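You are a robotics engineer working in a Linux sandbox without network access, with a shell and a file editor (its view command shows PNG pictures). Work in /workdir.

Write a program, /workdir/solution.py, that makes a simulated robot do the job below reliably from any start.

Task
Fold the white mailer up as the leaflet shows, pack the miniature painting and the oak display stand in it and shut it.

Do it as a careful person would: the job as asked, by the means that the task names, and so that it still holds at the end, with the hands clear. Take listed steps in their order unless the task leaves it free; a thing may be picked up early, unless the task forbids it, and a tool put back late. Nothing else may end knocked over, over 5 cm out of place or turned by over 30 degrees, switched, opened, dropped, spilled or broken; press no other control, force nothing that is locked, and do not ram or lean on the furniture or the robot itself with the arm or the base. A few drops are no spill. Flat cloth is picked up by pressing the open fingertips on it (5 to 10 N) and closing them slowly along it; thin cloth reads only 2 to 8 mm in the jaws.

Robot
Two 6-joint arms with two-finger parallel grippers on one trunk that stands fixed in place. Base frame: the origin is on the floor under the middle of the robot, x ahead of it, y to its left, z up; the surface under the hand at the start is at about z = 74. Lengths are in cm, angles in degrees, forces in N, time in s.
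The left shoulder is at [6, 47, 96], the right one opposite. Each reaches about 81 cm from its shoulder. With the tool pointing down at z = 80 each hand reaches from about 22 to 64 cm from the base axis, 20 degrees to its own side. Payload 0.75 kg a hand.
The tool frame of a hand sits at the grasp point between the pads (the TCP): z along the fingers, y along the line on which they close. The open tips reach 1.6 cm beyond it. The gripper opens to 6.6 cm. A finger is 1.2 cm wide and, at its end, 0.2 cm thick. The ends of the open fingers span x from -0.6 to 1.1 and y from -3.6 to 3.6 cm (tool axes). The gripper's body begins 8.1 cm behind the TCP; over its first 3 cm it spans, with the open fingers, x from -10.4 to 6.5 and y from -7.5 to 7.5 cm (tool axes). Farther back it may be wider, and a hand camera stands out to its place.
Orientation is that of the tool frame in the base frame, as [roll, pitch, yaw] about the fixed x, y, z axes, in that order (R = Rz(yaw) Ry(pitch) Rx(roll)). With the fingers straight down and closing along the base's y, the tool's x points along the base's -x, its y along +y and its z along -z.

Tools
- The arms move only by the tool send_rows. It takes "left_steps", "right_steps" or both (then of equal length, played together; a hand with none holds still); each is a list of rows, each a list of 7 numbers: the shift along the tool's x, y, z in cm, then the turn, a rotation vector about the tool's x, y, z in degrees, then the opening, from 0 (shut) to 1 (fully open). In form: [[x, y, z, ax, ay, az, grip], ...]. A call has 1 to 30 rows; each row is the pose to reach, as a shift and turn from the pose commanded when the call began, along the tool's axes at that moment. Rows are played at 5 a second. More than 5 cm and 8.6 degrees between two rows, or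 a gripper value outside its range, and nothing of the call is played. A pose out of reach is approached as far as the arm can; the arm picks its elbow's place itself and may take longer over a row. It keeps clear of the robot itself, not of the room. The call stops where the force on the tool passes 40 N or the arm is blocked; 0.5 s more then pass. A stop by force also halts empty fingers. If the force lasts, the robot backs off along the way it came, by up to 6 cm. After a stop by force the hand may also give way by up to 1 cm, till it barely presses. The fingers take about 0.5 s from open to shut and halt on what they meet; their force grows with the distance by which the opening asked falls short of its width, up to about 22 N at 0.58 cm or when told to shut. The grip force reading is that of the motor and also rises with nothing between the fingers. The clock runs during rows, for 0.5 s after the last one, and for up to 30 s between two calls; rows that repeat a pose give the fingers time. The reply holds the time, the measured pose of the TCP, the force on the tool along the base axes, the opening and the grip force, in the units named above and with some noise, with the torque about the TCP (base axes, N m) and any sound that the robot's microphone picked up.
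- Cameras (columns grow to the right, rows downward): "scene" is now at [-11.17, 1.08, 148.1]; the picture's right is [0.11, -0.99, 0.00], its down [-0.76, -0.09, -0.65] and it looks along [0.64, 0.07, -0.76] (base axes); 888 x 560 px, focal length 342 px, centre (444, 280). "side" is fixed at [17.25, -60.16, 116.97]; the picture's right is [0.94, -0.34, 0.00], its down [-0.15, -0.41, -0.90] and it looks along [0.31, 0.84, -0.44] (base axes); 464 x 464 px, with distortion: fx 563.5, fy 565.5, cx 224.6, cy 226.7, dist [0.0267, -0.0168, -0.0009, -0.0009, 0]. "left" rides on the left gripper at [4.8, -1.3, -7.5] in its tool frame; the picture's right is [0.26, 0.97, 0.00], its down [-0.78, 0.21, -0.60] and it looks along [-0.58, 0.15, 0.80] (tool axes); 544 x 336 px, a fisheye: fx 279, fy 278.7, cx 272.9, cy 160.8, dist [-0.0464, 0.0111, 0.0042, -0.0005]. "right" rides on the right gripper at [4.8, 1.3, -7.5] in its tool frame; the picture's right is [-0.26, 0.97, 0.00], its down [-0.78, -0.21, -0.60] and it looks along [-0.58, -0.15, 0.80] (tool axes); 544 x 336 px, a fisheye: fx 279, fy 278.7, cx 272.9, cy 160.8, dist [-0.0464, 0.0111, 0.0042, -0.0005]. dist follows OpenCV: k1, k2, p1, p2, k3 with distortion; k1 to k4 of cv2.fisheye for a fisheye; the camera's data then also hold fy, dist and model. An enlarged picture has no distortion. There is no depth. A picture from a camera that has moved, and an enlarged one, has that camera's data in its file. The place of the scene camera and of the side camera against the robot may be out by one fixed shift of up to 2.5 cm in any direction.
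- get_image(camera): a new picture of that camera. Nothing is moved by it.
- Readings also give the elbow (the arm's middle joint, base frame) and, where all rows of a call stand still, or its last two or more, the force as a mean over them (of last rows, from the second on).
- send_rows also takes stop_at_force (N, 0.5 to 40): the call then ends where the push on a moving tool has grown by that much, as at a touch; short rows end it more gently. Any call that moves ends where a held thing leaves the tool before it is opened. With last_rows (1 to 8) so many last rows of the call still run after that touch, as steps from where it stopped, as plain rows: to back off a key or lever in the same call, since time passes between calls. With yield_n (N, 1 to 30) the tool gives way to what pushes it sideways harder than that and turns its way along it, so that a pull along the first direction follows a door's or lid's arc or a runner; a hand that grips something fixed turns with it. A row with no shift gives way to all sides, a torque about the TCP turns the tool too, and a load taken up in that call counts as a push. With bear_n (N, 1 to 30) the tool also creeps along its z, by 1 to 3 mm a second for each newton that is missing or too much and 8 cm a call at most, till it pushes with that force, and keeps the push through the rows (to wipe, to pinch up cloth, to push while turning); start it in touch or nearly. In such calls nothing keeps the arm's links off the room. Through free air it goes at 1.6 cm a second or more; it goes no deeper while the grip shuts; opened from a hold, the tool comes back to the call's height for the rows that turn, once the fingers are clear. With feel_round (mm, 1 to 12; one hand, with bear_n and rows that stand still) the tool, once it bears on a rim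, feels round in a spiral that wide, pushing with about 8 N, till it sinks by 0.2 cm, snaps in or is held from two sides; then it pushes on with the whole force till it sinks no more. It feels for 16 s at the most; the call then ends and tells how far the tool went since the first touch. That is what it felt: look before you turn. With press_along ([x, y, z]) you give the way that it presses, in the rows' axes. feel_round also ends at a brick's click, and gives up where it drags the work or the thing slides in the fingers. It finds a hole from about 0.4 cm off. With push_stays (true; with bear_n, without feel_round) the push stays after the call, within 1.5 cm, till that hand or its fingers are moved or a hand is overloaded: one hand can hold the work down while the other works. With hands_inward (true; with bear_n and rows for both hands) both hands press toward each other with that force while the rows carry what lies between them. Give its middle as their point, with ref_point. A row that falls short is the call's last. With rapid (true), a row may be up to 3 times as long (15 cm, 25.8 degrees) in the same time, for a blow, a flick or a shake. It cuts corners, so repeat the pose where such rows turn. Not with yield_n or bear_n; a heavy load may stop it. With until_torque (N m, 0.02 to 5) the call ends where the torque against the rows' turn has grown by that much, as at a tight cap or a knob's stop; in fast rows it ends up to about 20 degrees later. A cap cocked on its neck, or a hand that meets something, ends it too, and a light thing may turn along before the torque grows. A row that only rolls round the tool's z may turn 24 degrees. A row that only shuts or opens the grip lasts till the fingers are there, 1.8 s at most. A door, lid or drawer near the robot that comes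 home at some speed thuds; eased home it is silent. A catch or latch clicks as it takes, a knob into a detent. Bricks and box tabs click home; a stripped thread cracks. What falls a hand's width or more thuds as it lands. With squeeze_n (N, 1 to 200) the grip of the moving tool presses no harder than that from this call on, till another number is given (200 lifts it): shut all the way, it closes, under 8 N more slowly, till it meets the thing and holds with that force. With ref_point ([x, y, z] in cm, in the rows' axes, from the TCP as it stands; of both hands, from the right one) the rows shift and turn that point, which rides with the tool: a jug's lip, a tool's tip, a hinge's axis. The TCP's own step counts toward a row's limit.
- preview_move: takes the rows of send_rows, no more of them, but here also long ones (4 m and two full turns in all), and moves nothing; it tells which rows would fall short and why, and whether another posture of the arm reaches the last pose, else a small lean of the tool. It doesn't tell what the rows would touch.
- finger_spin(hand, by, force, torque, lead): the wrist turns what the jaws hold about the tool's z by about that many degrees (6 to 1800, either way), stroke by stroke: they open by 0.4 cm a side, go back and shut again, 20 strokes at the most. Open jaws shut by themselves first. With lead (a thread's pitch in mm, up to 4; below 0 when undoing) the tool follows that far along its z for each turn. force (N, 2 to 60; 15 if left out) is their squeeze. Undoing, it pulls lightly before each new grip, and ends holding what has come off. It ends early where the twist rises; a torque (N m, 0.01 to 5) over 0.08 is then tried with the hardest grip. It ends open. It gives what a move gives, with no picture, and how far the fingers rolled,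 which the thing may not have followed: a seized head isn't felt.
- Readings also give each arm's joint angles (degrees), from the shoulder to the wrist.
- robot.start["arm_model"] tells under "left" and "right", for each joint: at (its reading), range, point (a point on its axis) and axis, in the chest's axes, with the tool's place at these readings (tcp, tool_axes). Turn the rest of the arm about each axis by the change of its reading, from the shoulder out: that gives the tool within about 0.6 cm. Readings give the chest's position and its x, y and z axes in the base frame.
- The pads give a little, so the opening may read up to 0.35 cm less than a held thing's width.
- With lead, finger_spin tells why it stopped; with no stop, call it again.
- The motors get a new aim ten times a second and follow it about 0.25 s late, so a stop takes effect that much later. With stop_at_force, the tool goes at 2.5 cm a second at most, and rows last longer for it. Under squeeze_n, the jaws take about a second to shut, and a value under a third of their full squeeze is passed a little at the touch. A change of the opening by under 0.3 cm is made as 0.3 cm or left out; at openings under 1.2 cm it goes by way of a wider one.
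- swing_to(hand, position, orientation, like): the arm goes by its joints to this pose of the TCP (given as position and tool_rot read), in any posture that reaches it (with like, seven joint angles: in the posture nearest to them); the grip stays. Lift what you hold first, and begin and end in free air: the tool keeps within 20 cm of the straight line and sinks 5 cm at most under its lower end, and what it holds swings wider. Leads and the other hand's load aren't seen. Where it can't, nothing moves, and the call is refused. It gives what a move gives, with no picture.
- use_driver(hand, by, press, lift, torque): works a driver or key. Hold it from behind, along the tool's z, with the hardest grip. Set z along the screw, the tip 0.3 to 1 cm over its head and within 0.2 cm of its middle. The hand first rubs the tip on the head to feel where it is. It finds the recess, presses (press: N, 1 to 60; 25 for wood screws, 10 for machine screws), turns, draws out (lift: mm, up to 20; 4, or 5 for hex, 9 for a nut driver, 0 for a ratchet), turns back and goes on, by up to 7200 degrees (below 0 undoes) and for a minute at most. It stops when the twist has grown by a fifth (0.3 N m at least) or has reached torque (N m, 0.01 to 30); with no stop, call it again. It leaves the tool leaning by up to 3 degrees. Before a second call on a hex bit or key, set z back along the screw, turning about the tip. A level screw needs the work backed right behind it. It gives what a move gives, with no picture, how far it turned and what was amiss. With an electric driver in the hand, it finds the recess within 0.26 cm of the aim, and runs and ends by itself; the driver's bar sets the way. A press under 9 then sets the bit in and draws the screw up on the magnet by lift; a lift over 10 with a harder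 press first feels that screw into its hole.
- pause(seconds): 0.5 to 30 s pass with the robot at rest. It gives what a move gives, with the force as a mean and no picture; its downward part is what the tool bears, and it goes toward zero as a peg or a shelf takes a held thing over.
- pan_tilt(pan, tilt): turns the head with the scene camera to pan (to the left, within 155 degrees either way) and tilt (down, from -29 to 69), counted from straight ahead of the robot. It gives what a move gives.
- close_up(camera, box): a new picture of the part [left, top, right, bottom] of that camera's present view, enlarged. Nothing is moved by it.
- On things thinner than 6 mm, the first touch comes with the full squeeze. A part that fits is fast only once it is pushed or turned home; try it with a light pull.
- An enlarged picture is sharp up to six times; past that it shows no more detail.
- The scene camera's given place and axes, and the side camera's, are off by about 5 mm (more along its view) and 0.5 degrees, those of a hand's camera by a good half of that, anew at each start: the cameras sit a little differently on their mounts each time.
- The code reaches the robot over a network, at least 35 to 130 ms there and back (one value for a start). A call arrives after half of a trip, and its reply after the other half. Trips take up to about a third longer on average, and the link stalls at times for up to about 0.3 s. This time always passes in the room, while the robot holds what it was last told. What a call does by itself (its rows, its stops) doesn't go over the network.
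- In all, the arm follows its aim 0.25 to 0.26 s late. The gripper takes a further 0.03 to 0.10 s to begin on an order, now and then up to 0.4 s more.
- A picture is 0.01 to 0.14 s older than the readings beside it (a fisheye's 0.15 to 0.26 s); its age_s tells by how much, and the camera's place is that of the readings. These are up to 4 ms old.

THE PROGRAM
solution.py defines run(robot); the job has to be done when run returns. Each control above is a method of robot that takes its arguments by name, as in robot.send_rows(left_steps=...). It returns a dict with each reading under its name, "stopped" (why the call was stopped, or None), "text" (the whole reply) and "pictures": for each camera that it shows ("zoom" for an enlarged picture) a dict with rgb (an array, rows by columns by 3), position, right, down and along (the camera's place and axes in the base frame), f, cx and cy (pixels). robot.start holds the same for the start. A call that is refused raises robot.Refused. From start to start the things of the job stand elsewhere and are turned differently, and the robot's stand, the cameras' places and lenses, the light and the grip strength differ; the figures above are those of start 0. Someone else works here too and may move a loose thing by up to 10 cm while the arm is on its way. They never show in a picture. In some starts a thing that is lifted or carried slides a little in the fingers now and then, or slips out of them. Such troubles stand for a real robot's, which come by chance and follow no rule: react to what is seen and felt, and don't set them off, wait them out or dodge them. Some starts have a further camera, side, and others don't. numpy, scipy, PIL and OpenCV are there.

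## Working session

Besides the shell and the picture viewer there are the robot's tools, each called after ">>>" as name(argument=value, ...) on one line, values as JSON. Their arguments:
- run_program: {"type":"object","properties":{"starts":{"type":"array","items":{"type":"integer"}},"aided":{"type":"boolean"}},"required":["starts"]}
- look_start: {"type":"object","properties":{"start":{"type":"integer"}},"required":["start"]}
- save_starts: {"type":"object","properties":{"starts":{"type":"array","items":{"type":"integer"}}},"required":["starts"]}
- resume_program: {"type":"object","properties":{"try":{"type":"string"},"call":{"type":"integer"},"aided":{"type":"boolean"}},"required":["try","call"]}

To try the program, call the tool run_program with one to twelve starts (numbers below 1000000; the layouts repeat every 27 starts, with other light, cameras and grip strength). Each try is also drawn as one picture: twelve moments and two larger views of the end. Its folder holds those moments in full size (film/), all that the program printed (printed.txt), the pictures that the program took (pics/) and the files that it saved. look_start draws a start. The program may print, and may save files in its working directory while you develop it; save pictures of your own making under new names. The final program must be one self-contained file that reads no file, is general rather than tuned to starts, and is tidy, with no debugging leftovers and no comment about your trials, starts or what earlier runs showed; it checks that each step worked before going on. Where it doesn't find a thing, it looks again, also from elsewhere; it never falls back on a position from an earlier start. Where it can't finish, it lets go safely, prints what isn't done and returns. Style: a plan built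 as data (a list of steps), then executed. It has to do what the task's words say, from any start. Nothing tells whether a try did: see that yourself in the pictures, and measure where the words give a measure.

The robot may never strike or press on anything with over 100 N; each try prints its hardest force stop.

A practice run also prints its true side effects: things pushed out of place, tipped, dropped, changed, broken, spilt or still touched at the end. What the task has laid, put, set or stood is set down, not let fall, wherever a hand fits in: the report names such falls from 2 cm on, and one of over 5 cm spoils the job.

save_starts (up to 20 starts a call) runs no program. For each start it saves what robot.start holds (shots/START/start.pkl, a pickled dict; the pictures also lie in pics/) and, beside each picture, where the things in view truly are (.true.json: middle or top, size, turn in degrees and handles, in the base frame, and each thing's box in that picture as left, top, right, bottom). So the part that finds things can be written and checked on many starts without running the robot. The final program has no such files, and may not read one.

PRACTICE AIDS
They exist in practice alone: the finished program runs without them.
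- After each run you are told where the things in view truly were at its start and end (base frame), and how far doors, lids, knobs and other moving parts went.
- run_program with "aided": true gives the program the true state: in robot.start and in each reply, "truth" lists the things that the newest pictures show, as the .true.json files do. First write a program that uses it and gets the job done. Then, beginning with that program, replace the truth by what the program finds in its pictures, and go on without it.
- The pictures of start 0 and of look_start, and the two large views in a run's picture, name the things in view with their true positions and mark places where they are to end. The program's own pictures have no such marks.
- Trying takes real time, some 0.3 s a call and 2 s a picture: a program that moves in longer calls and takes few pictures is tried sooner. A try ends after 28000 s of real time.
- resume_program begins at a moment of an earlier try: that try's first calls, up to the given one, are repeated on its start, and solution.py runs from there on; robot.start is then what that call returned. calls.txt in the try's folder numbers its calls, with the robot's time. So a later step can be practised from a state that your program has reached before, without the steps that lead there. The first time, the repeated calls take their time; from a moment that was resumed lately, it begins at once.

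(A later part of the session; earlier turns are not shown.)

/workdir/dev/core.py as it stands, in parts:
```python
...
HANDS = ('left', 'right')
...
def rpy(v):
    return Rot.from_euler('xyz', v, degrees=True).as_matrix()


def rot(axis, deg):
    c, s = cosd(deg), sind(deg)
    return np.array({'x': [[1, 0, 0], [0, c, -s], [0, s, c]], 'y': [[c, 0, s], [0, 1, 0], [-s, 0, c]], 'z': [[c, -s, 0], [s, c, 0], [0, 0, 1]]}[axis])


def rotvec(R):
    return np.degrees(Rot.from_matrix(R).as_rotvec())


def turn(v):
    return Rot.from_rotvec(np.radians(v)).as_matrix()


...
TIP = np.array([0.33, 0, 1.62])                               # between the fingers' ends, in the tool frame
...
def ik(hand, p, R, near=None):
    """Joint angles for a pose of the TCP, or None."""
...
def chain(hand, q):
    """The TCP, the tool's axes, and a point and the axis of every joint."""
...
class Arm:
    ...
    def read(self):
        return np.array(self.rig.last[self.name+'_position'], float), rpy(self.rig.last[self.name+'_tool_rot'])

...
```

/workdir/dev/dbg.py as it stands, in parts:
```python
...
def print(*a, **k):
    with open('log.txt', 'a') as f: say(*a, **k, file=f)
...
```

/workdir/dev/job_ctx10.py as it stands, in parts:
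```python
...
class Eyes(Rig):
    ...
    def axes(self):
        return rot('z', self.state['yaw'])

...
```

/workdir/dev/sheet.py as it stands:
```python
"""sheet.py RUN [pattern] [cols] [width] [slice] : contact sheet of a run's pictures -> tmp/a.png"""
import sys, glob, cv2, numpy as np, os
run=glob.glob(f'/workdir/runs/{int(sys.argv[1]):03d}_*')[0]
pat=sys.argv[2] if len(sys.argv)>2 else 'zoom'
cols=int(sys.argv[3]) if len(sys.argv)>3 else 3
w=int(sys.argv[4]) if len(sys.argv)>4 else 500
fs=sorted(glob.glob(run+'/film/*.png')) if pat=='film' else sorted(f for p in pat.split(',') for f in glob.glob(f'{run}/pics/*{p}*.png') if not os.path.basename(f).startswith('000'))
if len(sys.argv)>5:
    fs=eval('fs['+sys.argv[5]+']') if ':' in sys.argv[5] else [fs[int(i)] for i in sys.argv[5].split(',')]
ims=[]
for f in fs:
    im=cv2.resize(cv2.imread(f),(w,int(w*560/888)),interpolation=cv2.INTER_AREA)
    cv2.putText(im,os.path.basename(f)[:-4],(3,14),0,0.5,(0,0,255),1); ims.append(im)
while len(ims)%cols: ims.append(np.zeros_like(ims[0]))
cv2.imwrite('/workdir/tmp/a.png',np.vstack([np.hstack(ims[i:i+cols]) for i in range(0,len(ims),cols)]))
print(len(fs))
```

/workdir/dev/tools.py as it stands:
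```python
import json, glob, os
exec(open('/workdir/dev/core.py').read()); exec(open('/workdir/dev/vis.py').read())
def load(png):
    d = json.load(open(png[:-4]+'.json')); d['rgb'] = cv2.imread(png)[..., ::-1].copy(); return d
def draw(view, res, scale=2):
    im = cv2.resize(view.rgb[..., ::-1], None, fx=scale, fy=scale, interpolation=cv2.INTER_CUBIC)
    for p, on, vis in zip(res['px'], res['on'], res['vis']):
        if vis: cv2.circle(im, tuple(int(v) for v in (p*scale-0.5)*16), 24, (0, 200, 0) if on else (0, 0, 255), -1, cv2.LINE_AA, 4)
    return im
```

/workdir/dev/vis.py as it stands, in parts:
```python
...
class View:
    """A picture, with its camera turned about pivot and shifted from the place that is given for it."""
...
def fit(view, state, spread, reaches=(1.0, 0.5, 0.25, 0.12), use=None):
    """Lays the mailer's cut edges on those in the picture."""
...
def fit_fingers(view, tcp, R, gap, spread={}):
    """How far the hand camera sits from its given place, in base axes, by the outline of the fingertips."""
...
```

```bash
cd /workdir; cut -c1-190 runs/059_start6/log.txt
```

```text
== begin
look scene [ 0.91  0.09 -1.34 -0.96 -0.44 -0.41] [ 37.07  12.57 -93.54]  398/410
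look left [ 0.75 -0.45  0.94 -1.32  3.92  2.38] [ 35.54  12.19 -93.12]  195/320
look left [-0.17  0.06 -0.35  1.32  1.24  0.08] [ 35.31  12.61 -93.35]  107/229
look left [-0.16 -0.05 -0.41  0.21  0.28 -0.31] [ 35.62  12.5  -93.38]  130/236
look left [-0.26 -0.29 -0.04  0.2  -0.39 -0.97] [ 35.56  12.88 -93.5 ]  152/244
look right [-1.36 -0.14  0.71  2.08  0.53 -0.63] [ 36.23  13.53 -92.65]  196/321
look right [-0.29 -0.03 -0.54 -0.38  0.77  0.15] [ 36.25  13.45 -92.51]  205/295
look right [ 0.18  0.18 -0.12  0.05 -0.82  0.53] [ 36.27  13.42 -92.45]  172/314
look right [-0.04  0.05 -0.18 -0.48  0.09  0.36] [ 36.23  13.38 -92.5 ]  205/244
   box 36.6,13.0,-93 
== park
look scene [-0.01  0.01  0.   -0.01 -0.02 -0.  ] [ 36.23  13.35 -92.5 ]  397/410
   box 36.6,13.0,-93 
== drag
look scene [ 0.01 -0.01 -0.04  0.09 -0.04  0.05] [ 33.59   1.94 -89.68]  400/410
   box 33.8,1.5,-90 
== sideL
look left [ 0.09 -0.02  0.1  -0.03  0.07 -1.01] [ 33.75   1.96 -88.74] left inner=0~1 104/179
down l: [-15.6    0.04   0.71] miss0.4 gap 6.32 g2 F[-7. -7. 17.] box 33.8,1.5,-90 
  ! ['stopped in row 4 (left hand): the force on the tool passed its limit at 40 N (the readings are from after the stop); the commanded pose is now the measured one']
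close l: [-19.06   0.06   0.49] miss0.0 gap 5.58 g1 F[-1. -2.  2.] box 33.9,1.7,-90 
roll l: [-16.42   0.11   0.88] miss1.0 gap 3.74 g0 F[-20.  -9.  13.] box 33.9,1.6,-90 
back l: [-15.4    0.34   0.71] miss0.6 gap 6.28 g0 F[ 9.  8. -2.] box 34.1,0.6,-90 
close l: [-16.15   0.36   0.6 ] miss0.7 gap 4.76 g0 F[-11.  -6.  18.] box 34.1,0.7,-90 
roll l: [-16.21   0.11   0.88] miss0.9 gap 3.63 g0 F[-17.  -7.  10.] box 33.9,0.8,-90 
back l: [-15.39   0.33   0.71] miss0.6 gap 6.24 g0 F[ 9.  8. -2.] box 33.9,0.7,-90 
close l: [-16.24   0.35   0.6 ] miss0.8 gap 4.37 g4 F[-9. -5. 19.] box 33.9,0.8,-90 
roll l: [-16.23   0.15   0.9 ] miss0.9 gap 3.78 g0 F[-16.  -7.  11.] box 33.7,0.9,-90 
back l: [-15.47   0.38   0.73] miss0.6 gap 6.28 g0 F[10.  8. -4.] box 33.7,0.6,-90 
close l: [-16.22   0.41   0.6 ] miss0.8 gap 5.3 g5 F[-18.  -8.  20.] box 33.8,0.7,-90 
roll l: [-16.2    0.22   0.87] miss0.9 gap 3.9 g0 F[-17.  -6.  10.] box 33.6,0.8,-89 
back l: [-15.43   0.37   0.75] miss0.6 gap 6.32 g0 F[10.  8. -4.] box 33.8,0.0,-90 
close l: [-16.27   0.35   0.57] miss0.8 gap 4.17 g0 F[-7. -4. 17.] box 33.8,0.0,-89 
roll l: [-16.19   0.23   0.89] miss0.9 gap 3.78 g0 F[-17.  -6.  11.] box 33.7,0.1,-89 
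back l: [-15.42   0.42   0.75] miss0.6 gap 6.32 g1 F[ 9.  8. -2.] box 33.7,-0.2,-89 
close l: [-16.15   0.38   0.58] miss0.7 gap 4.37 g0 F[-7. -4. 19.] box 33.8,-0.2,-89 
roll l: [-16.23   0.09   0.88] miss0.9 gap 3.67 g0 F[-16.  -7.   9.] box 33.5,0.0,-89 
back l: [-15.48   0.37   0.75] miss0.6 gap 6.24 g0 F[10.  8. -3.] box 33.6,-0.3,-89 
look scene [ 0.42  1.42  0.01  0.01  0.   -0.56] [ 33.39   0.55 -88.21] left inner=-1~1 175/410
   box 33.6,-0.3,-89 
== sideR
look right [ 0.33  0.6   0.04  0.29 -0.3   0.18] [ 33.22   0.1  -88.46] right inner=0~1 111/190
down r: [15.6  0.2  0.4] miss0.2 gap 6.32 g0 F[ 7. -6.  8.] box 33.6,-0.3,-89 
close r: [16.15  0.25  0.29] miss0.6 gap 5.58 g8 F[14. -7. 25.] box 33.7,-0.2,-89 
roll r: [15.93  0.48  0.63] miss0.7 gap 5.38 g8 F[16. -6. 20.] box 33.8,0.0,-89 Rin=51
back r: [15.71  0.24  0.38] miss0.3 gap 6.32 g0 F[-10.  10.  -6.] box 33.8,0.0,-89 Rin=21
look scene [-0.34 -0.41 -0.03  0.05 -0.03  0.19] [ 33.56   0.5  -88.63] right inner=22~1 386/410
   box 33.8,0.0,-89 
== drag2
look scene [-0.01  0.03  0.01  0.06 -0.01  0.02] [ 33.61   7.93 -67.74] left inner=-0~1 right inner=23~1 338/410
   box 33.9,7.6,-68 
== wing
look left [ 0.19  0.01 -0.05 -0.5   0.35 -0.68] [ 33.52   7.76 -67.02] left wing=2~2 178/375
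down l: [-7.68 17.71  0.78] miss0.5 gap 5.69 g1 F[-10.  -7.  11.] box 33.9,7.6,-68 
close l: [-8.38 17.76  0.63] miss0.7 gap 4.88 g8 F[-20. -11.  27.] box 33.9,7.7,-68 
roll l: [-7.91 17.93  0.89] miss0.7 gap 4.6 g9 F[-20.  -9.  22.] box 34.1,7.6,-68 LlidW=38
back l: [-7.75 17.87  0.8 ] miss0.6 gap 5.73 g0 F[10.  8.  1.] box 34.1,7.5,-69 LlidW=13
   box 34.1,7.5,-69 
== front
look left [-0.12  0.15  0.   -0.1   0.19  0.24] [ 33.66   7.61 -67.3 ] front=-0~1 108/189
down l: [ 4.   -5.05  0.78] miss0.5 gap 6.59 g0 F[-11.  -1.  10.] box 34.1,7.5,-69 
close l: [ 3.99 -5.98  0.62] miss0.8 gap 5.66 g9 F[-17.  -3.  26.] box 34.0,7.4,-69 
roll l: [ 4.14 -5.78  0.79] miss0.7 gap 5.58 g9 F[-19.  -9.  24.] box 34.0,7.4,-69 f=52
back l: [ 4.2  -5.39  0.66] miss0.4 gap 6.55 g0 F[-1.  1. 17.] box 34.3,7.5,-68 f=22
close l: [ 4.19 -5.94  0.65] miss0.7 gap 5.19 g4 F[-16.  -3.   8.] box 34.0,7.2,-69 
roll l: [ 4.23 -5.62  1.12] miss0.9 gap 3.98 g7 F[-14.  -7.  12.] box 34.1,7.4,-69 f=88
back l: [ 4.18 -5.26  0.64] miss0.4 gap 6.59 g0 F[ 9.  1. 14.] box 34.3,7.6,-69 f=42
close l: [ 4.11 -5.49  0.63] miss0.4 gap 5.23 g0 F[-17.  -2.   6.] box 34.1,7.6,-69 
more l: [ 4.11 -5.48  0.61] miss0.4 gap 3.74 g1 F[-5. -1. 20.] box 34.2,7.6,-69 f=44
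more l: [ 4.14 -5.51  0.63] miss0.4 gap 2.22 g1 F[-9. -2.  8.] box 34.1,7.6,-69 f=61
more l: [ 4.13 -5.59  0.63] miss0.5 gap 0.59 g3 F[-8. -1. 10.] box 34.1,7.5,-69 f=77
more l: [ 4.16 -5.54  0.63] miss0.4 gap 0.31 g10 F[-8. -4.  9.] box 34.1,7.5,-69 f=80
roll l: [ 4.28 -5.25  0.73] miss0.5 gap 1.01 g6 F[-8. -6. 17.] box 34.2,7.6,-69 f=124
held l: [ 4.12 -5.12  0.69] miss0.4 gap 0.23 g19 F[16.  7. -1.] box 34.2,7.8,-69 f=135
back l: [ 4.36 -5.14  1.3 ] miss1.1 gap 2.46 g0 F[13.  1. -4.] box 34.3,7.6,-68 f=71
look scene [-0.34 -0.27 -0.01  0.01  0.04 -0.44] [ 33.98   7.87 -66.85] front=71~0 left wing=13~1 306/410
   box 34.3,7.6,-68 
== fork
look left [ 0.11  0.03 -0.03  0.34 -0.31 -0.14] [ 33.95   7.88 -66.81]  112/139
track l: [-13.28  14.2    1.98] miss1.5 gap 6.55 g0 F[-7. -7.  8.] box 34.3,7.6,-68 
track l: [-11.99  14.28   1.34] miss1.4 gap 6.55 g1 F[-10.  -7.   8.] box 34.3,7.6,-68 
track l: [-10.45  14.68   0.94] miss1.3 gap 6.55 g0 F[-10.  -7.   7.] box 34.4,7.6,-68 LlidW=19
track l: [-8.82 14.69  0.66] miss1.4 gap 6.55 g0 F[-9. -7.  7.] box 34.4,7.6,-68 LlidW=24
track l: [-8.71 14.63  1.65] miss1.4 gap 6.59 g1 F[  8.  10. -13.] box 34.4,7.6,-68 LlidW=26 b=7
track l: [-7.62 15.16  2.23] miss1.3 gap 6.59 g1 F[ -9.  -1. -10.] box 34.7,7.4,-71 LlidW=29 b=10 lid=2
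half l: [-7.04  9.52  7.59] miss1.5 gap 6.59 g1 F[ 5. 10. -8.] box 34.8,7.4,-71 LlidW=16 b=68
over l: [-6.9   4.67  8.15] miss1.4 gap 6.59 g1 F[3. 6. 6.] r: [ 2.25 -1.12  0.4 ] miss0.5 gap 0.0 g20 F[ 3. -2. 17.] box 34.8,7.4,-71 b=104
out l: [-15.55  11.16  10.82] miss1.8 gap 6.55 g0 F[ 8.  9. -9.] box 34.8,7.4,-71 b=58
look scene [-0.01 -0.04  0.    0.01  0.   -0.01] [ 34.35   7.71 -70.41] back=60~1 lid=1~1 left back ear=1~2 left wing=16~1 256/371
   box 34.8,7.3,-71 
== drag3
look scene [ 0.04 -0.02 -0.02 -0.    0.01 -0.03] [ 34.76   4.51 -81.28]  186/377
   box 35.2,4.1,-82 LlidW=13
== backover
in l: [-6.75 10.03  9.39] miss0.9 gap 5.38 g0 F[ -8. -12.   7.] box 35.2,4.2,-82 b=52
pinch l: [-6.46 10.53  9.4 ] miss0.9 gap 0.23 g14 F[ -7. -10.   5.] box 35.2,4.2,-82 LlidW=6 b=62
half l: [-6.73  2.61 10.06] miss0.8 gap 0.2 g20 F[ 13.  13. -13.] r: [ 0.94 -0.99  0.45] miss0.3 gap 0.04 g0 F[ 5. -5. 19.] box 35.2,4.3,-81 b=107
left l: [-6.72  2.41 10.27] miss1.0 gap 0.2 g21 F[ 7.  8. -8.] box 34.2,4.2,-82 b=101 lid=4
over l: [-6.27 -2.17  7.34] miss1.2 gap 0.2 g21 F[ 5.  2. 10.] box 34.7,3.7,-83 b=136 lid=2
held l: [-6.51 -2.35  7.08] miss1.0 gap 0.23 g20 F[ 2. -1.  8.] box 34.7,3.9,-83 LbE=-5 b=138
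back l: [-6.61  6.5  10.48] miss0.8 gap 0.2 g20 F[ -7. -11.   3.] box 34.6,4.1,-82 LbE=-1 b=81
look scene [-0.04 -0.02  0.01  0.01 -0.    0.02] [ 34.24   4.56 -81.84] back=81~0 lid=1~0 front=70~0 left back ear=-1~1 right back ear=-2~1 left wing=12~1 294/410
   box 34.6,4.1,-83 LlidW=11
== earsR
near r: [12.76  9.44  2.55] miss0.2 gap 0.0 g0 F[  7. -11.   7.] box 34.6,4.1,-82 
over r: [6.34 3.29 3.29] miss0.2 gap 0.0 g0 F[10. -9.  8.] box 34.6,4.1,-83 RbE=136 b=70
firm r: [6.34 3.29 3.29] miss0.2 gap 0.0 g0 F[10. -9.  8.] l: [-3.46 -2.06  0.74] miss0.5 gap 0.0 g16 F[1. 1. 8.] box 34.6,4.1,-83 
back r: [10.7   2.65  3.18] miss0.3 gap 0.0 g0 F[-5.  5. -9.] box 34.6,4.1,-83 RbE=83
near r: [13.14 -9.53  1.9 ] miss0.3 gap 0.0 g0 F[ 7. -7.  6.] box 34.6,4.1,-83 
over r: [ 6.27 -3.93  3.35] miss0.3 gap 0.0 g0 F[ 9. -7.  6.] box 34.6,4.1,-82 RfE=141 f=64
firm r: [ 6.27 -3.93  3.35] miss0.3 gap 0.0 g0 F[ 9. -7.  6.] l: [-3.46 -2.06  0.74] miss0.5 gap 0.0 g16 F[1. 1. 7.] box 34.6,4.1,-82 
back r: [10.83 -3.    3.8 ] miss0.2 gap 0.0 g0 F[-8. 10. -9.] box 34.6,4.1,-82 RfE=86
look scene [ 0.01  0.03 -0.01  0.01  0.   -0.06] [ 34.25   4.49 -81.79] front=70~2 back=79~1 lid=1~2 right front ear=86~1 right back ear=85~0 152/406
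   box 34.6,4.1,-82 
== earsL
near l: [-12.97   8.59   2.47] miss0.7 gap 0.0 g14 F[-8. -8.  9.] box 34.6,4.1,-82 
over l: [-6.37  3.1   3.33] miss0.2 gap 0.0 g15 F[-9. -8.  7.] box 34.6,4.1,-82 LbE=132
firm l: [-6.09  3.2   3.41] miss0.3 gap 0.0 g15 F[-10.  -7.   8.] r: [ 3.66 -1.94  0.4 ] miss0.3 gap 0.08 g0 F[ 2. -2. 16.] box 34.6,4.1,-82 LbE=136
back l: [-10.35   2.27   4.37] miss1.0 gap 0.0 g14 F[  9.   6. -11.] box 34.6,4.1,-82 LbE=84
FAILED the left hand cannot reach [22.5 18.5 78. ]
```

```bash
cd /workdir; grep -E "^(down|look left|look right|firm|over l)" runs/044_start4/printed.txt | cut -c1-170; python3 dev/sheet.py 59 left 4 450 0:8 >/dev/null; python3 - <<'E'
import glob,cv2,numpy as np
ims=[]
for r in ('059_start1','059_start6'):
    fs=sorted(glob.glob(f'/workdir/runs/{r}/pics/*left.png'))[:8]; print([f.split('/')[-1] for f in fs])
    ims+=[cv2.resize(cv2.imread(f),(450,278)) for f in fs]
cv2.imwrite('/workdir/tmp/a.png',np.vstack([np.hstack(ims[i:i+4]) for i in range(0,len(ims),4)]))
E
```

```text
look left [ 0.02  0.27 -0.03 -1.02 -0.18 -0.03] [  36.47   12.63 -124.87]  191/332
look left [ 0.28  0.13 -0.05  1.19 -0.28  1.07] [  36.45   12.94 -125.19]  160/184
look left [-0.04 -0.15 -0.01  0.44 -0.79 -0.05] [  36.67   13.04 -125.33]  192/288
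look left [-0.01 -0.12  0.01 -0.09 -0.23 -0.39] [  36.67   13.09 -125.36]  223/245
look right [ 0.37  0.21  0.16 -0.11 -1.77  3.88] [  36.53   12.96 -125.59]  173/260
look right [-0.37  0.27 -0.04  0.31  0.28  0.09] [  36.54   13.04 -125.63]  177/250
look right [ 0.14  0.13 -0.15 -0.26 -0.97  0.23] [  36.55   12.96 -125.56]  153/282
look right [-0.07  0.01 -0.05 -0.08  0.37  0.39] [  36.5    12.95 -125.66]  176/199
look left [ 0.11 -0.13  0.06  0.19  0.01  0.06] [ 32.72   2.63 -94.71] left inner=-0~1 98/179
down l: [-15.95   0.03   0.37] miss0.4 gap 6.38 g3 F[-11. -14.  16.] box 32.5,2.5,-95 
look right [0.19 0.39 0.1  0.26 0.04 0.59] [ 32.73   2.28 -95.32] right inner=0~1 104/173
down r: [15.38 -0.08  0.42] miss0.2 gap 6.3 g0 F[ 4. -2.  6.] box 32.5,2.4,-95 Lin=22
look left [ 0.13 -0.04  0.01  0.16  0.18  0.03] [ 33.05   9.05 -69.07] left wing=1~2 174/370
down l: [-7.87 17.63  0.39] miss0.1 gap 5.71 g1 F[-5. -4.  9.] box 32.8,9.0,-69 Lin=22 Rin=23
look left [ 0.08  0.05 -0.01 -0.04  0.18  0.69] [ 33.05   8.93 -69.75] front=-1~1 121/189
down l: [ 4.07 -5.11  0.46] miss0.3 gap 6.59 g0 F[-12.  -2.  10.] box 32.9,8.9,-70 Lin=22 Rin=23
look left [ 0.25  0.02  0.07  0.22 -0.46  0.08] [ 33.21   8.73 -69.43]  121/122
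over l: [-7.08  4.64  7.34] miss0.6 gap 6.59 g0 F[2. 8. 5.] r: [ 2.32 -1.07  0.28] miss0.6 gap 0.0 g20 F[-0.  2. 18.] box 33.3,8.6,-73 LfE=-1 Lin=22 LlidW=16 RfE=-1 b=106
over l: [-6.25 -1.95  6.95] miss0.9 gap 0.21 g26 F[ 3.  4. 12.] box 35.8,4.2,-89 LbE=-2 LfE=-1 Lin=22 LlidW=6 Rin=23 b=138 f=80
firm r: [6.25 3.25 3.27] miss0.3 gap 0.0 g2 F[11. -9.  8.] l: [-3.4  -2.37  0.47] miss0.3 gap 0.01 g0 F[-8. -8. 12.] box 35.8,4.4,-89 LbE=-1 LfE=-1 RbE=138 RfE=-1 b=71 f=
firm r: [ 6.21 -3.31  3.13] miss0.2 gap 0.0 g0 F[11. -7.  7.] l: [-3.35 -2.35  0.47] miss0.3 gap 0.01 g0 F[-3. -2. 15.] box 35.8,4.3,-89 LbE=-1 LfE=-1 Lin=22 RbE=84 RfE=1
over l: [-6.13  3.01  3.33] miss0.2 gap 0.04 g0 F[-8. -7.  9.] box 35.8,4.3,-89 LbE=132 LfE=-1 Lin=22 LlidW=12 RbE=84 RfE=85 b=72 f=72
firm l: [-6.13  3.01  3.33] miss0.2 gap 0.04 g0 F[-8. -7.  9.] r: [ 3.55 -1.84  0.33] miss0.4 gap 0.0 g14 F[-4.  2. 14.] box 35.8,4.3,-89 LbE=132 LfE=-1 Lin=22 LlidW=12 R
over l: [-6.02 -3.5   3.34] miss0.3 gap 0.04 g0 F[-5. -2.  6.] box 35.8,4.3,-89 LbE=80 LfE=139 Lin=22 LlidW=12 RbE=84 RfE=85 b=72 f=75
firm l: [-6.02 -3.5   3.34] miss0.3 gap 0.04 g0 F[-5. -2.  6.] r: [ 3.56 -1.84  0.33] miss0.4 gap 0.0 g14 F[-0. -1. 14.] box 35.8,4.3,-89 LbE=80 LfE=139 Lin=22 LlidW=12 R
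down l: [-8.31 -1.68  2.9 ] miss1.1 gap 0.85 g21 F[-10.  -8.  26.] box 35.6,3.8,-89 LbE=90 LfE=90 Lin=122 Lout=90 Ltop=57 RbE=93 RfE=86 b=86 f=80
['000_left.png', '002_left.png', '009_left.png', '011_left.png', '014_left.png', '016_left.png', '065_left.png', '114_left.png']
['000_left.png', '002_left.png', '009_left.png', '011_left.png', '014_left.png', '016_left.png', '064_left.png', '138_left.png']
```

View /workdir/tmp/a.png

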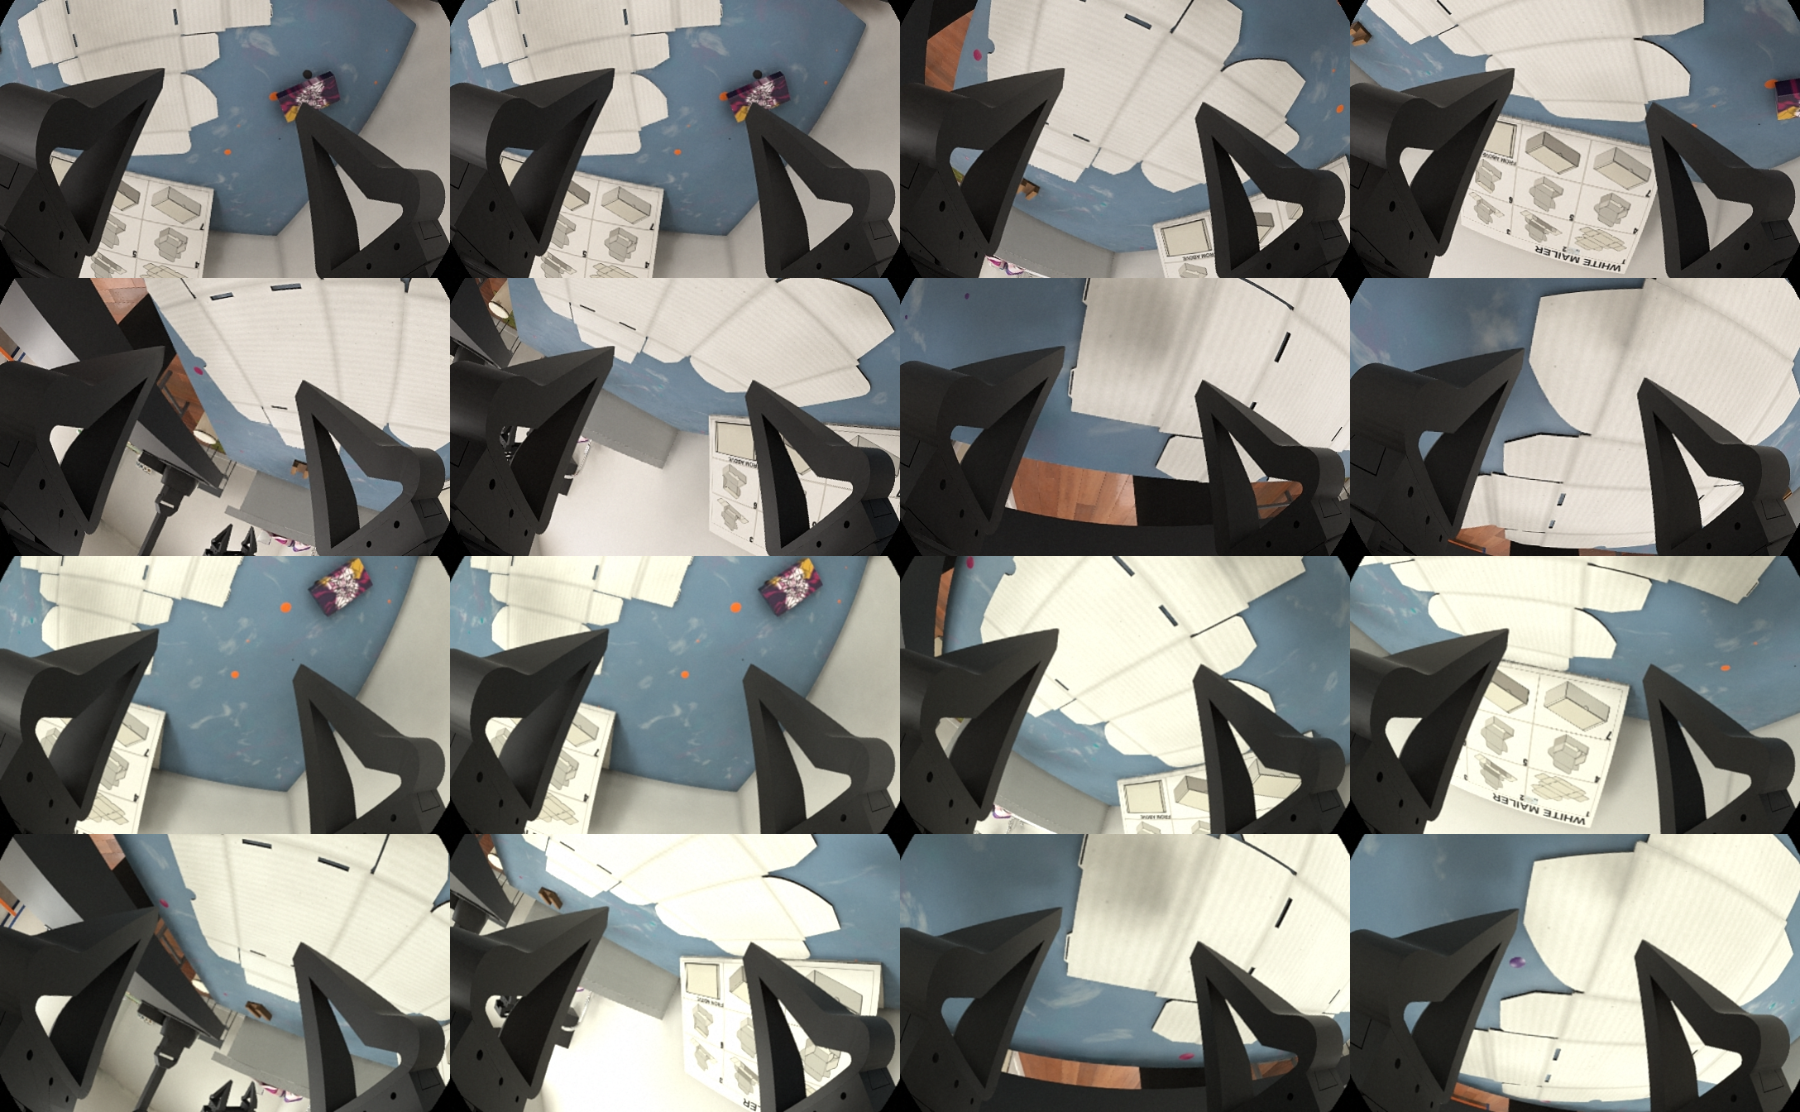

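```bash
cd /workdir; ls runs/059_start1 runs/059_start1/pics | head -70 | tr '\n' ' '; cat runs/059_start1/pics/011_left.json; sed -n 1,30p runs/059_start1/calls.txt | tr '\n' ';'; python3 - <<'E'
import pickle
exec(open('/workdir/dev/tools.py').read())
import __main__
T=pickle.load(open('/workdir/runs/059_start1/trace.pkl','rb'))
print(len(T)); print(T[1][1].keys()); print([ (round(t[1]['time'],2)) for t in T[:12]])
E
```

```text
runs/059_start1: calls.txt ckpt.pkl film film.png log.txt pics printed.txt solution.py trace.pkl  runs/059_start1/pics: 000_left.json 000_left.png 000_right.json 000_right.png 000_scene.json 000_scene.png 000_side.json 000_side.png 001_scene.json 001_scene.png 002_left.json 002_left.png 003_right.json 003_right.png 006_zoom.json 006_zoom.png 009_left.json 009_left.png 011_left.json 011_left.png 014_left.json 014_left.png 016_left.json 016_left.png 020_right.json 020_right.png 022_right.json 022_right.png 025_right.json 025_right.png 027_right.json 027_right.png 031_scene.json 031_scene.png 043_zoom.json 043_zoom.png 046_scene.json 046_scene.png 057_zoom.json 057_zoom.png 060_scene.json 060_scene.png 065_left.json 065_left.png 077_zoom.json 077_zoom.png 079_scene.json 079_scene.png 084_right.json 084_right.png 095_zoom.json 095_zoom.png 098_scene.json 098_scene.png 108_zoom.json 108_zoom.png 110_scene.json 110_scene.png {"position": [31.48, 28.16, 88.31], "right": [0.0375, 0.9722, -0.2312], "down": [0.3494, 0.2039, 0.9145], "along": [0.9362, -0.1151, -0.332], "f": 279.0, "cx": 272.9, "cy": 160.8, "fy": 278.7, "dist": [-0.0464, 0.0111, 0.0042, -0.0005], "model": "fisheye", "age_s": 0.215}1 0.1 s get_image;2 0.1 s get_image;3 0.4 s get_image;4 2.1 s swing_to;5 4.6 s swing_to;6 4.6 s close_up;7 6.1 s send_rows;8 6.1 s get_image;9 9.4 s send_rows;10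 9.4 s get_image;11 14.3 s send_rows;12 14.3 s get_image;13 16.6 s send_rows;14 16.7 s get_image;15 18.9 s send_rows;16 21.8 s send_rows;17 21.9 s get_image;18 24.9 s send_rows;19 24.9 s get_image;20 29.2 s send_rows;21 29.2 s get_image;22 32.2 s send_rows;23 32.3 s get_image;24 35.3 s send_rows;25 36.4 s pause;26 36.4 s get_image;27 37.5 s pause;28 42.0 s send_rows;29 43.4 s send_rows;30 44.8 s send_rows;91
dict_keys(['stopped', 'time', 'left_position', 'left_tool_rot', 'left_contact_force', 'left_torque', 'left_finger_gap', 'left_gripper_force', 'left_joint angles', 'left_elbow', 'right_position', 'right_tool_rot', 'right_contact_force', 'right_torque', 'right_finger_gap', 'right_gripper_force', 'right_joint angles', 'right_elbow', "left joints allow a turn about the tool's z of", 'chest position', 'chest axes', 'head pan, tilt', 'truth'])
[6.1, 9.4, 14.3, 16.6, 18.9, 21.8, 24.9, 29.2, 32.2, 35.3, 42.0, 43.4]
```

```bash
cd /workdir; cat > tmp/t13.py <<'E'
import pickle,sys,itertools
exec(open('/workdir/dev/tools.py').read())
np.set_printoptions(precision=2,suppress=True,linewidth=200)
CAM=[f'cam {k}' for k in ('x','y','z','rx','ry','rz')]
out={}
for run,box in (('059_start1',(36.4,16.6,-71)),('059_start6',(36.6,13.0,-93)),('059_start0',(28,10.6,-113)),('059_start5',(32.6,15.1,-57))):
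    T=pickle.load(open(f'runs/{run}/trace.pkl','rb')); st=pickle.load(open(f'shots/{run.split("start")[1]}/start.pkl','rb'))
    for hi,h in enumerate(HANDS):
        fs=sorted(glob.glob(f'runs/{run}/pics/*{h}.png'))[2:6]
        p0=load(f'runs/{run}/pics/000_{h}.png'); v0=View(p0); P0,R0=np.array(st[h+'_position']),rpy(st[h+'_tool_rot'])
        mp,mR=R0.T@(v0.at-P0),R0.T@v0.axes
        ff=fit_fingers(View(load(sorted(glob.glob(f'runs/{run}/pics/*{h}.png'))[1])),P0,R0,6.6); print(run,h,'mount',mp,R0.T@[ff['state'][k] for k in CAM[:3]],ff['on'].sum())
        for k,f in enumerate(fs):
            pic=load(f); v=View(pic); R=v.axes@mR.T; P=v.at-R@mp; r=T[hi*5+k][1]
            dP=P-r[h+'_position']; dR=rotvec(R@rpy(r[h+'_tool_rot']).T)
            view=View(pic,P+R@TIP); best=None
            state=dict(zip(('x','y','yaw'),box))
            for g in itertools.product((-3,0,3),repeat=3):
                s={**state,**dict(zip(CAM[3:],g))}
                res=fit(view,s,dict(zip(CAM,[1]*3+[3]*3)),(2,1.4,1,.5,.25,.12))
                if best is None or res['on'].sum()>best['on'].sum(): best=res
            best=fit(view,best['state'],dict(zip(CAM,[1]*3+[3]*3)),(.5,.25,.12,.12))
            e=np.array([best['state'][k] for k in CAM])
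            print('  ',f[-12:],'moved',dP,dR,'err',e,f"{best['on'].sum()}/{best['vis'].sum()}",np.array([best['error'][k] for k in CAM]),flush=True)
            out[run,h,k]=(P,R,e,best['doubt'],np.delete(np.array(r[h+'_joint angles']),2))
pickle.dump(out,open('tmp/cal.pkl','wb'))
E
time python3 tmp/t13.py
```

```text
059_start1 left mount [ 4.88 -1.28 -7.35] [-0.05 -0.34 -0.44] 64
   009_left.png moved [ 0.01 -0.03  0.01] [ 0.02  0.02 -0.09] err [-0.33  0.07  0.84  1.15 -0.01  1.24] 189/300 [0.03 0.04 0.03 0.08 0.08 0.06]
   011_left.png moved [-0.08  0.05  0.05] [-0.04  0.05 -0.02] err [-0.6  -0.82  0.21 -0.77  0.31 -1.21] 178/205 [0.05 0.09 0.07 0.16 0.12 0.19]
   014_left.png moved [ 0.02 -0.01  0.06] [-0.08  0.06  0.  ] err [-0.25  0.39  0.01  3.24 -0.18  0.38] 118/213 [0.06 0.07 0.03 0.09 0.09 0.11]
   016_left.png moved [-0.04  0.02  0.06] [0.04 0.02 0.04] err [-0.65  0.15 -0.05  1.42  1.4  -1.27] 184/239 [0.06 0.05 0.04 0.1  0.08 0.15]
059_start1 right mount [ 4.95  1.37 -7.47] [-0.15  0.28  0.21] 64
   20_right.png moved [-0.03  0.23  0.04] [0.11 0.03 0.07] err [-0.12 -0.58 -0.06 -1.34 -0.5   2.26] 168/331 [0.05 0.04 0.04 0.11 0.08 0.1 ]
   22_right.png moved [-0.08  0.25  0.03] [ 0.04 -0.01  0.11] err [ 0.18 -0.37 -0.53 -2.58 -0.26  1.01] 247/326 [0.02 0.03 0.03 0.08 0.05 0.06]
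   25_right.png moved [-0.02  0.07 -0.06] [ 0.11  0.02 -0.14] err [-0.15  0.09 -0.6  -0.5  -2.07  3.5 ] 208/321 [0.02 0.03 0.03 0.08 0.06 0.04]
   27_right.png moved [0.01 0.12 0.07] [ 0.08 -0.09 -0.04] err [-0.46  0.34 -0.26 -1.34 -0.79  2.76] 222/256 [0.06 0.03 0.06 0.13 0.05 0.11]
059_start6 left mount [ 4.84 -1.26 -7.42] [ 0.11 -0.17  0.04] 64
   009_left.png moved [-0.06 -0.07 -0.07] [-0.04 -0.05 -0.12] err [-0.23  0.19  0.89 -1.34  3.92  2.9 ] 194/320 [0.04 0.05 0.05 0.13 0.07 0.09]
   011_left.png moved [-0.07 -0.04  0.  ] [ 0.04 -0.1  -0.35] err [ 1.17  1.36 -0.26  0.73  0.52  5.2 ] 188/233 [0.04 0.06 0.05 0.13 0.08 0.13]
   014_left.png moved [-0.03  0.01 -0.03] [-0.06  0.1  -0.05] err [ 0.28 -0.19  0.94 -2.18  2.83  1.56] 124/233 [0.03 0.11 0.03 0.09 0.07 0.07]
   016_left.png moved [-0.07  0.02 -0.02] [ 0.02 -0.    0.18] err [ 0.65 -0.26  0.92 -3.24  1.49  0.8 ] 183/246 [0.05 0.03 0.05 0.12 0.07 0.12]
059_start6 right mount [ 4.88  1.45 -7.5 ] [0.26 0.15 0.06] 64
   20_right.png moved [ 0.14  0.2  -0.04] [ 0.02 -0.04  0.07] err [-0.47 -0.16  0.62  2.07  0.54 -0.13] 195/321 [0.03 0.04 0.04 0.09 0.08 0.07]
   22_right.png moved [0.07 0.29 0.11] [ 0.05 -0.17  0.07] err [-0.48 -0.6  -0.3   0.99  1.91  0.1 ] 211/295 [0.03 0.04 0.03 0.09 0.07 0.05]
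   25_right.png moved [-0.01  0.07 -0.14] [ 0.15  0.23 -0.06] err [ 0.06  0.44  0.85  2.55 -0.81 -0.08] 177/314 [0.03 0.03 0.03 0.08 0.11 0.05]
   27_right.png moved [ 0.12  0.14 -0.01] [ 0.06 -0.09 -0.  ] err [ 0.26 -0.52  0.27  0.92 -0.61 -1.27] 206/244 [0.05 0.04 0.05 0.11 0.06 0.12]
059_start0 left mount [ 4.79 -1.3  -7.37] [-0.18  0.24 -0.21] 64
   009_left.png moved [-0.02  0.03 -0.11] [ 0.09  0.01 -0.02] err [ 0.48 -0.32  0.31 -2.38  1.72  5.04] 152/325 [0.06 0.06 0.07 0.15 0.07 0.12]
   011_left.png moved [-0.03  0.03 -0.04] [-0.07  0.06  0.12] err [ 0.36  1.42 -0.34 -0.78  2.42  5.41] 173/202 [0.04 0.05 0.04 0.09 0.09 0.1 ]
   014_left.png moved [ 0.07  0.02 -0.03] [-0.07  0.18  0.05] err [ 0.56 -0.76  0.74 -3.03 -1.4   5.53] 76/263 [0.06 0.05 0.05 0.13 0.15 0.11]
   016_left.png moved [ 0.04  0.06 -0.07] [0.08 0.07 0.28] err [ 1.6   0.55  0.69 -1.91  0.48  4.97] 202/250 [0.07 0.03 0.06 0.13 0.05 0.13]
059_start0 right mount [ 4.82  1.04 -7.5 ] [ 0.28  0.35 -0.5 ] 64
   20_right.png moved [-0.2  -0.04 -0.03] [-0.01 -0.06  0.03] err [ 0.13 -0.86  0.31 -2.4  -2.31  2.52] 200/316 [0.03 0.03 0.05 0.08 0.11 0.06]
   22_right.png moved [-0.15 -0.27 -0.15] [-0.1  -0.15  0.08] err [-0.46  0.32  0.36 -2.06 -1.86  1.88] 181/255 [0.03 0.05 0.05 0.11 0.09 0.06]
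   25_right.png moved [-0.04  0.01  0.13] [0.1  0.05 0.05] err [-0.46 -0.06 -0.36 -2.41 -1.97  3.43] 140/285 [0.03 0.04 0.06 0.18 0.09 0.05]
   27_right.png moved [-0.17 -0.09  0.03] [-0.08 -0.02 -0.05] err [-1.3   0.24 -0.33 -1.45 -0.87  4.25] 188/224 [0.06 0.05 0.03 0.09 0.08 0.15]
059_start5 left mount [ 4.82 -1.28 -7.37] [-0.23  0.03 -0.31] 63
   009_left.png moved [ 0.01 -0.04 -0.01] [ 0.09  0.01 -0.01] err [ 0.19  0.05  0.41  1.83 -0.33  0.35] 189/287 [0.03 0.04 0.02 0.07 0.08 0.07]
   011_left.png moved [-0.02  0.   -0.  ] [0.02 0.07 0.06] err [-0.18 -0.63  0.16 -0.45 -1.21 -1.42] 170/200 [0.03 0.08 0.06 0.13 0.14 0.16]
   014_left.png moved [ 0.06  0.   -0.03] [-0.02  0.05  0.1 ] err [-0.27  0.06 -0.33  4.02  0.4  -0.62] 114/217 [0.14 0.05 0.04 0.11 0.2  0.24]
   016_left.png moved [ 0.03  0.02 -0.03] [0.05 0.03 0.23] err [-0.93 -0.35 -0.14  1.24  1.16 -2.72] 163/204 [0.11 0.06 0.04 0.11 0.13 0.22]
059_start5 right mount [ 4.87  1.11 -7.45] [-0.18  0.08  0.06] 64
   20_right.png moved [-0.12 -0.02  0.06] [ 0.06  0.01 -0.03] err [ 0.14  0.02  0.05  0.84  2.33 -3.25] 204/354 [0.04 0.05 0.04 0.1  0.07 0.07]
   22_right.png moved [-0.14 -0.22 -0.08] [0.02 0.03 0.  ] err [ 0.08  0.23 -0.31  1.93  2.33 -4.21] 249/339 [0.03 0.02 0.03 0.07 0.06 0.06]
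   25_right.png moved [-0.01 -0.01  0.13] [ 0.02  0.12 -0.08] err [ 0.06  0.63  0.39 -0.33  1.41 -1.85] 220/352 [0.03 0.03 0.03 0.08 0.07 0.07]
   27_right.png moved [-0.14 -0.1   0.04] [-0.02  0.05  0.03] err [ 0.43  0.54  0.16  1.62  3.68 -3.01] 227/251 [0.07 0.03 0.05 0.1  0.05 0.13]
real	0m55.058s
user	0m53.759s
sys	0m0.560s
```

```bash
cd /workdir; cat > tmp/t14.py <<'E'
import pickle,sys,itertools
exec(open('/workdir/dev/tools.py').read())
from scipy.optimize import least_squares
np.set_printoptions(precision=2,suppress=True,linewidth=200)
D=pickle.load(open('tmp/cal.pkl','rb'))
for run,box in (('059_start1',(36.4,16.6,-71)),('059_start6',(36.6,13.0,-93)),('059_start0',(28,10.6,-113)),('059_start5',(32.6,15.1,-57))):
    O=np.array([*box[:2],74.])
    def res(x,show=False):
        out=[x[:3]/[.05,.05,.4]]
        for hi,h in enumerate(HANDS):
            off,m=x[3+12*hi:9+12*hi],x[9+12*hi:15+12*hi]
            out+=[off/[1,1,1,3,1.5,3],m/[.4,.4,.4,.4,.4,.4]]
            if show: print(run,h,'off',off,'mount',m)
            for k in range(4):
                P,R,e,doubt,raw=D[run,h,k]; q=ik(h,P,R,raw); p1,R1=chain(h,q+off)[:2]
                piv=p1+R1@TIP+R1@m[:3]; Rc=R1@turn(m[3:])@R.T
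                B=rot('z',-x[2]); piv=O+B@(piv-O-[x[0],x[1],0]); Rc=B@Rc
                d=np.r_[piv-(P+R@TIP),rotvec(Rc)]-e
                if show: print('    ',d,q.round())
                out.append(d/[.08,.08,.08,.2,.2,.2])
        return np.concatenate(out)
    r=least_squares(res,np.zeros(27)); print('box',r.x[:3]); res(r.x,True)
E
python3 tmp/t14.py
```

```text
box [ 0.01 -0.   -0.11]
059_start1 left off [ 0.89 -0.34  0.02 -1.82 -0.54  2.47] mount [ 0.2  -0.16 -0.36  0.33  0.61 -0.04]
     [ 0.1   0.02 -0.41  0.2  -0.21 -0.77] [ 26.  12. 118.  20.  45. -50.]
     [-0.08  0.02  0.27 -0.4   0.09  0.46] [ 34.   7. 136. -72.   8.  91.]
     [ 0.11  0.09  0.03 -0.19  0.16 -0.52] [  15.   27.  104.   36.   75. -111.]
     [-0.11 -0.1   0.07 -0.07  0.07  0.76] [   9.   18.  125.   75.   43. -110.]
059_start1 right off [-0.11 -0.12  0.07 -0.71  1.91 -2.28] mount [-0.37  0.23  0.41  0.2  -0.54 -0.04]
     [ 0.    0.31 -0.32 -0.18 -0.06  0.23] [58. 55. 41.  8. 71. -6.]
     [ 0.01 -0.07  0.07 -0.04 -0.58  0.42] [ 66.  49.  61. -34.  47. -27.]
     [ 0.01 -0.31  0.23 -0.02  1.   -0.69] [48. 68. 26. 40. 85. 28.]
     [-0.03  0.03  0.05  0.35 -0.31  0.16] [ 50.  43.  77.  47.  23. -42.]
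box [-0.02  0.05  0.18]
059_start6 left off [-1.31  0.53 -1.25  3.18  3.1  -0.09] mount [ 0.32 -0.04 -0.16  0.14  0.64  0.  ]
     [-0.09 -0.08 -0.43  0.26 -0.04 -0.84] [ 32.  14. 115.  19.  44. -44.]
     [-0.09  0.01  0.34 -0.3  -0.07  0.08] [ 43.  10. 132. -76.  11.  99.]
     [ 0.03  0.09  0.03  0.05 -0.02 -0.07] [  22.   28.  103.   33.   70. -106.]
     [ 0.07  0.05  0.02 -0.36  0.1   0.71] [  18.   18.  124.   74.   36. -107.]
059_start6 right off [-0.54 -0.16  0.37  2.23 -0.86 -1.79] mount [ 0.29  0.33 -0.33  0.16 -0.48 -0.03]
     [ 0.05  0.19 -0.19 -0.01 -0.01  0.27] [ 56.  44.  63.  10.  61. -10.]
     [ 0.08 -0.    0.06 -0.22 -0.45  0.43] [ 65.  43.  73. -40.  43. -24.]
     [ 0.02 -0.12  0.11 -0.03  0.71 -0.46] [46. 57. 46. 38. 80. 19.]
     [-0.12 -0.02  0.05  0.28 -0.06 -0.2 ] [ 48.  39.  85.  54.  24. -55.]
box [ 0.01 -0.08 -0.35]
059_start0 left off [-1.83 -1.19  0.58  4.65 -0.22 -0.82] mount [-0.03  0.1   0.42 -0.43  0.65  0.01]
     [-0.17  0.15 -0.    0.15 -0.37 -0.4 ] [ 43.   4. 129.  18.  37. -33.]
     [ 0.12 -0.07  0.07 -0.36  0.13 -0.08] [ 59.   3. 141. -79.  23. 115.]
     [ 0.14 -0.1   0.06  0.08  1.19 -0.44] [  29.   17.  120.   39.   64. -107.]
     [-0.02 -0.04 -0.05  0.54 -0.59  0.88] [  27.    8.  141.   91.   33. -118.]
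059_start0 right off [ 0.78  0.41 -0.32 -3.74  0.55  0.46] mount [ 0.17  0.39 -0.42 -0.43  0.44  0.01]
     [-0.28  0.53 -0.27  0.19  0.32  0.09] [63. 30. 87.  9. 49. -4.]
     [ 0.2  -0.17  0.07  0.44 -0.75  0.5 ] [ 73.  32.  94. -44.  39.  -6.]
     [ 0.08 -0.46 -0.01  0.21  0.66 -0.3 ] [50. 39. 81. 48. 64.  9.]
     [-0.04 -0.05  0.16 -0.1  -0.17 -0.04] [ 53.  27. 107.  87.  15. -81.]
box [ 0.01  0.01 -0.24]
059_start5 left off [ 1.55 -0.23 -0.25 -3.37  0.14  3.34] mount [-0.    0.39 -0.12  0.05  0.11 -0.06]
     [-0.06  0.08 -0.27  0.11 -0.41 -0.68] [ 32.   7. 126.  19.  41. -44.]
     [-0.05 -0.02  0.33 -0.23  0.3   0.16] [ 42.   3. 141. -82.  12. 109.]
     [-0.02  0.12  0.01 -0.26  0.09 -0.56] [  18.   22.  113.   40.   71. -112.]
     [ 0.16 -0.07 -0.04 -0.17  0.47  0.82] [  12.   13.  133.   83.   41. -115.]
059_start5 right off [-0.36  0.52 -1.08  1.83  0.91  2.8 ] mount [-0.14 -0.08  0.12  0.17 -0.21  0.05]
     [-0.16  0.33 -0.03 -0.19 -0.06  0.01] [61. 46. 58.  8. 63. -4.]
     [ 0.13 -0.15  0.02  0.25 -0.46  0.62] [ 70.  42.  74. -41.  45. -24.]
     [ 0.04 -0.26 -0.07  0.11  1.17 -0.51] [50. 52. 54. 39. 74. 15.]
     [-0.01 -0.01  0.08  0.21 -0.4   0.25] [ 53.  36.  90.  55.  18. -57.]
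```

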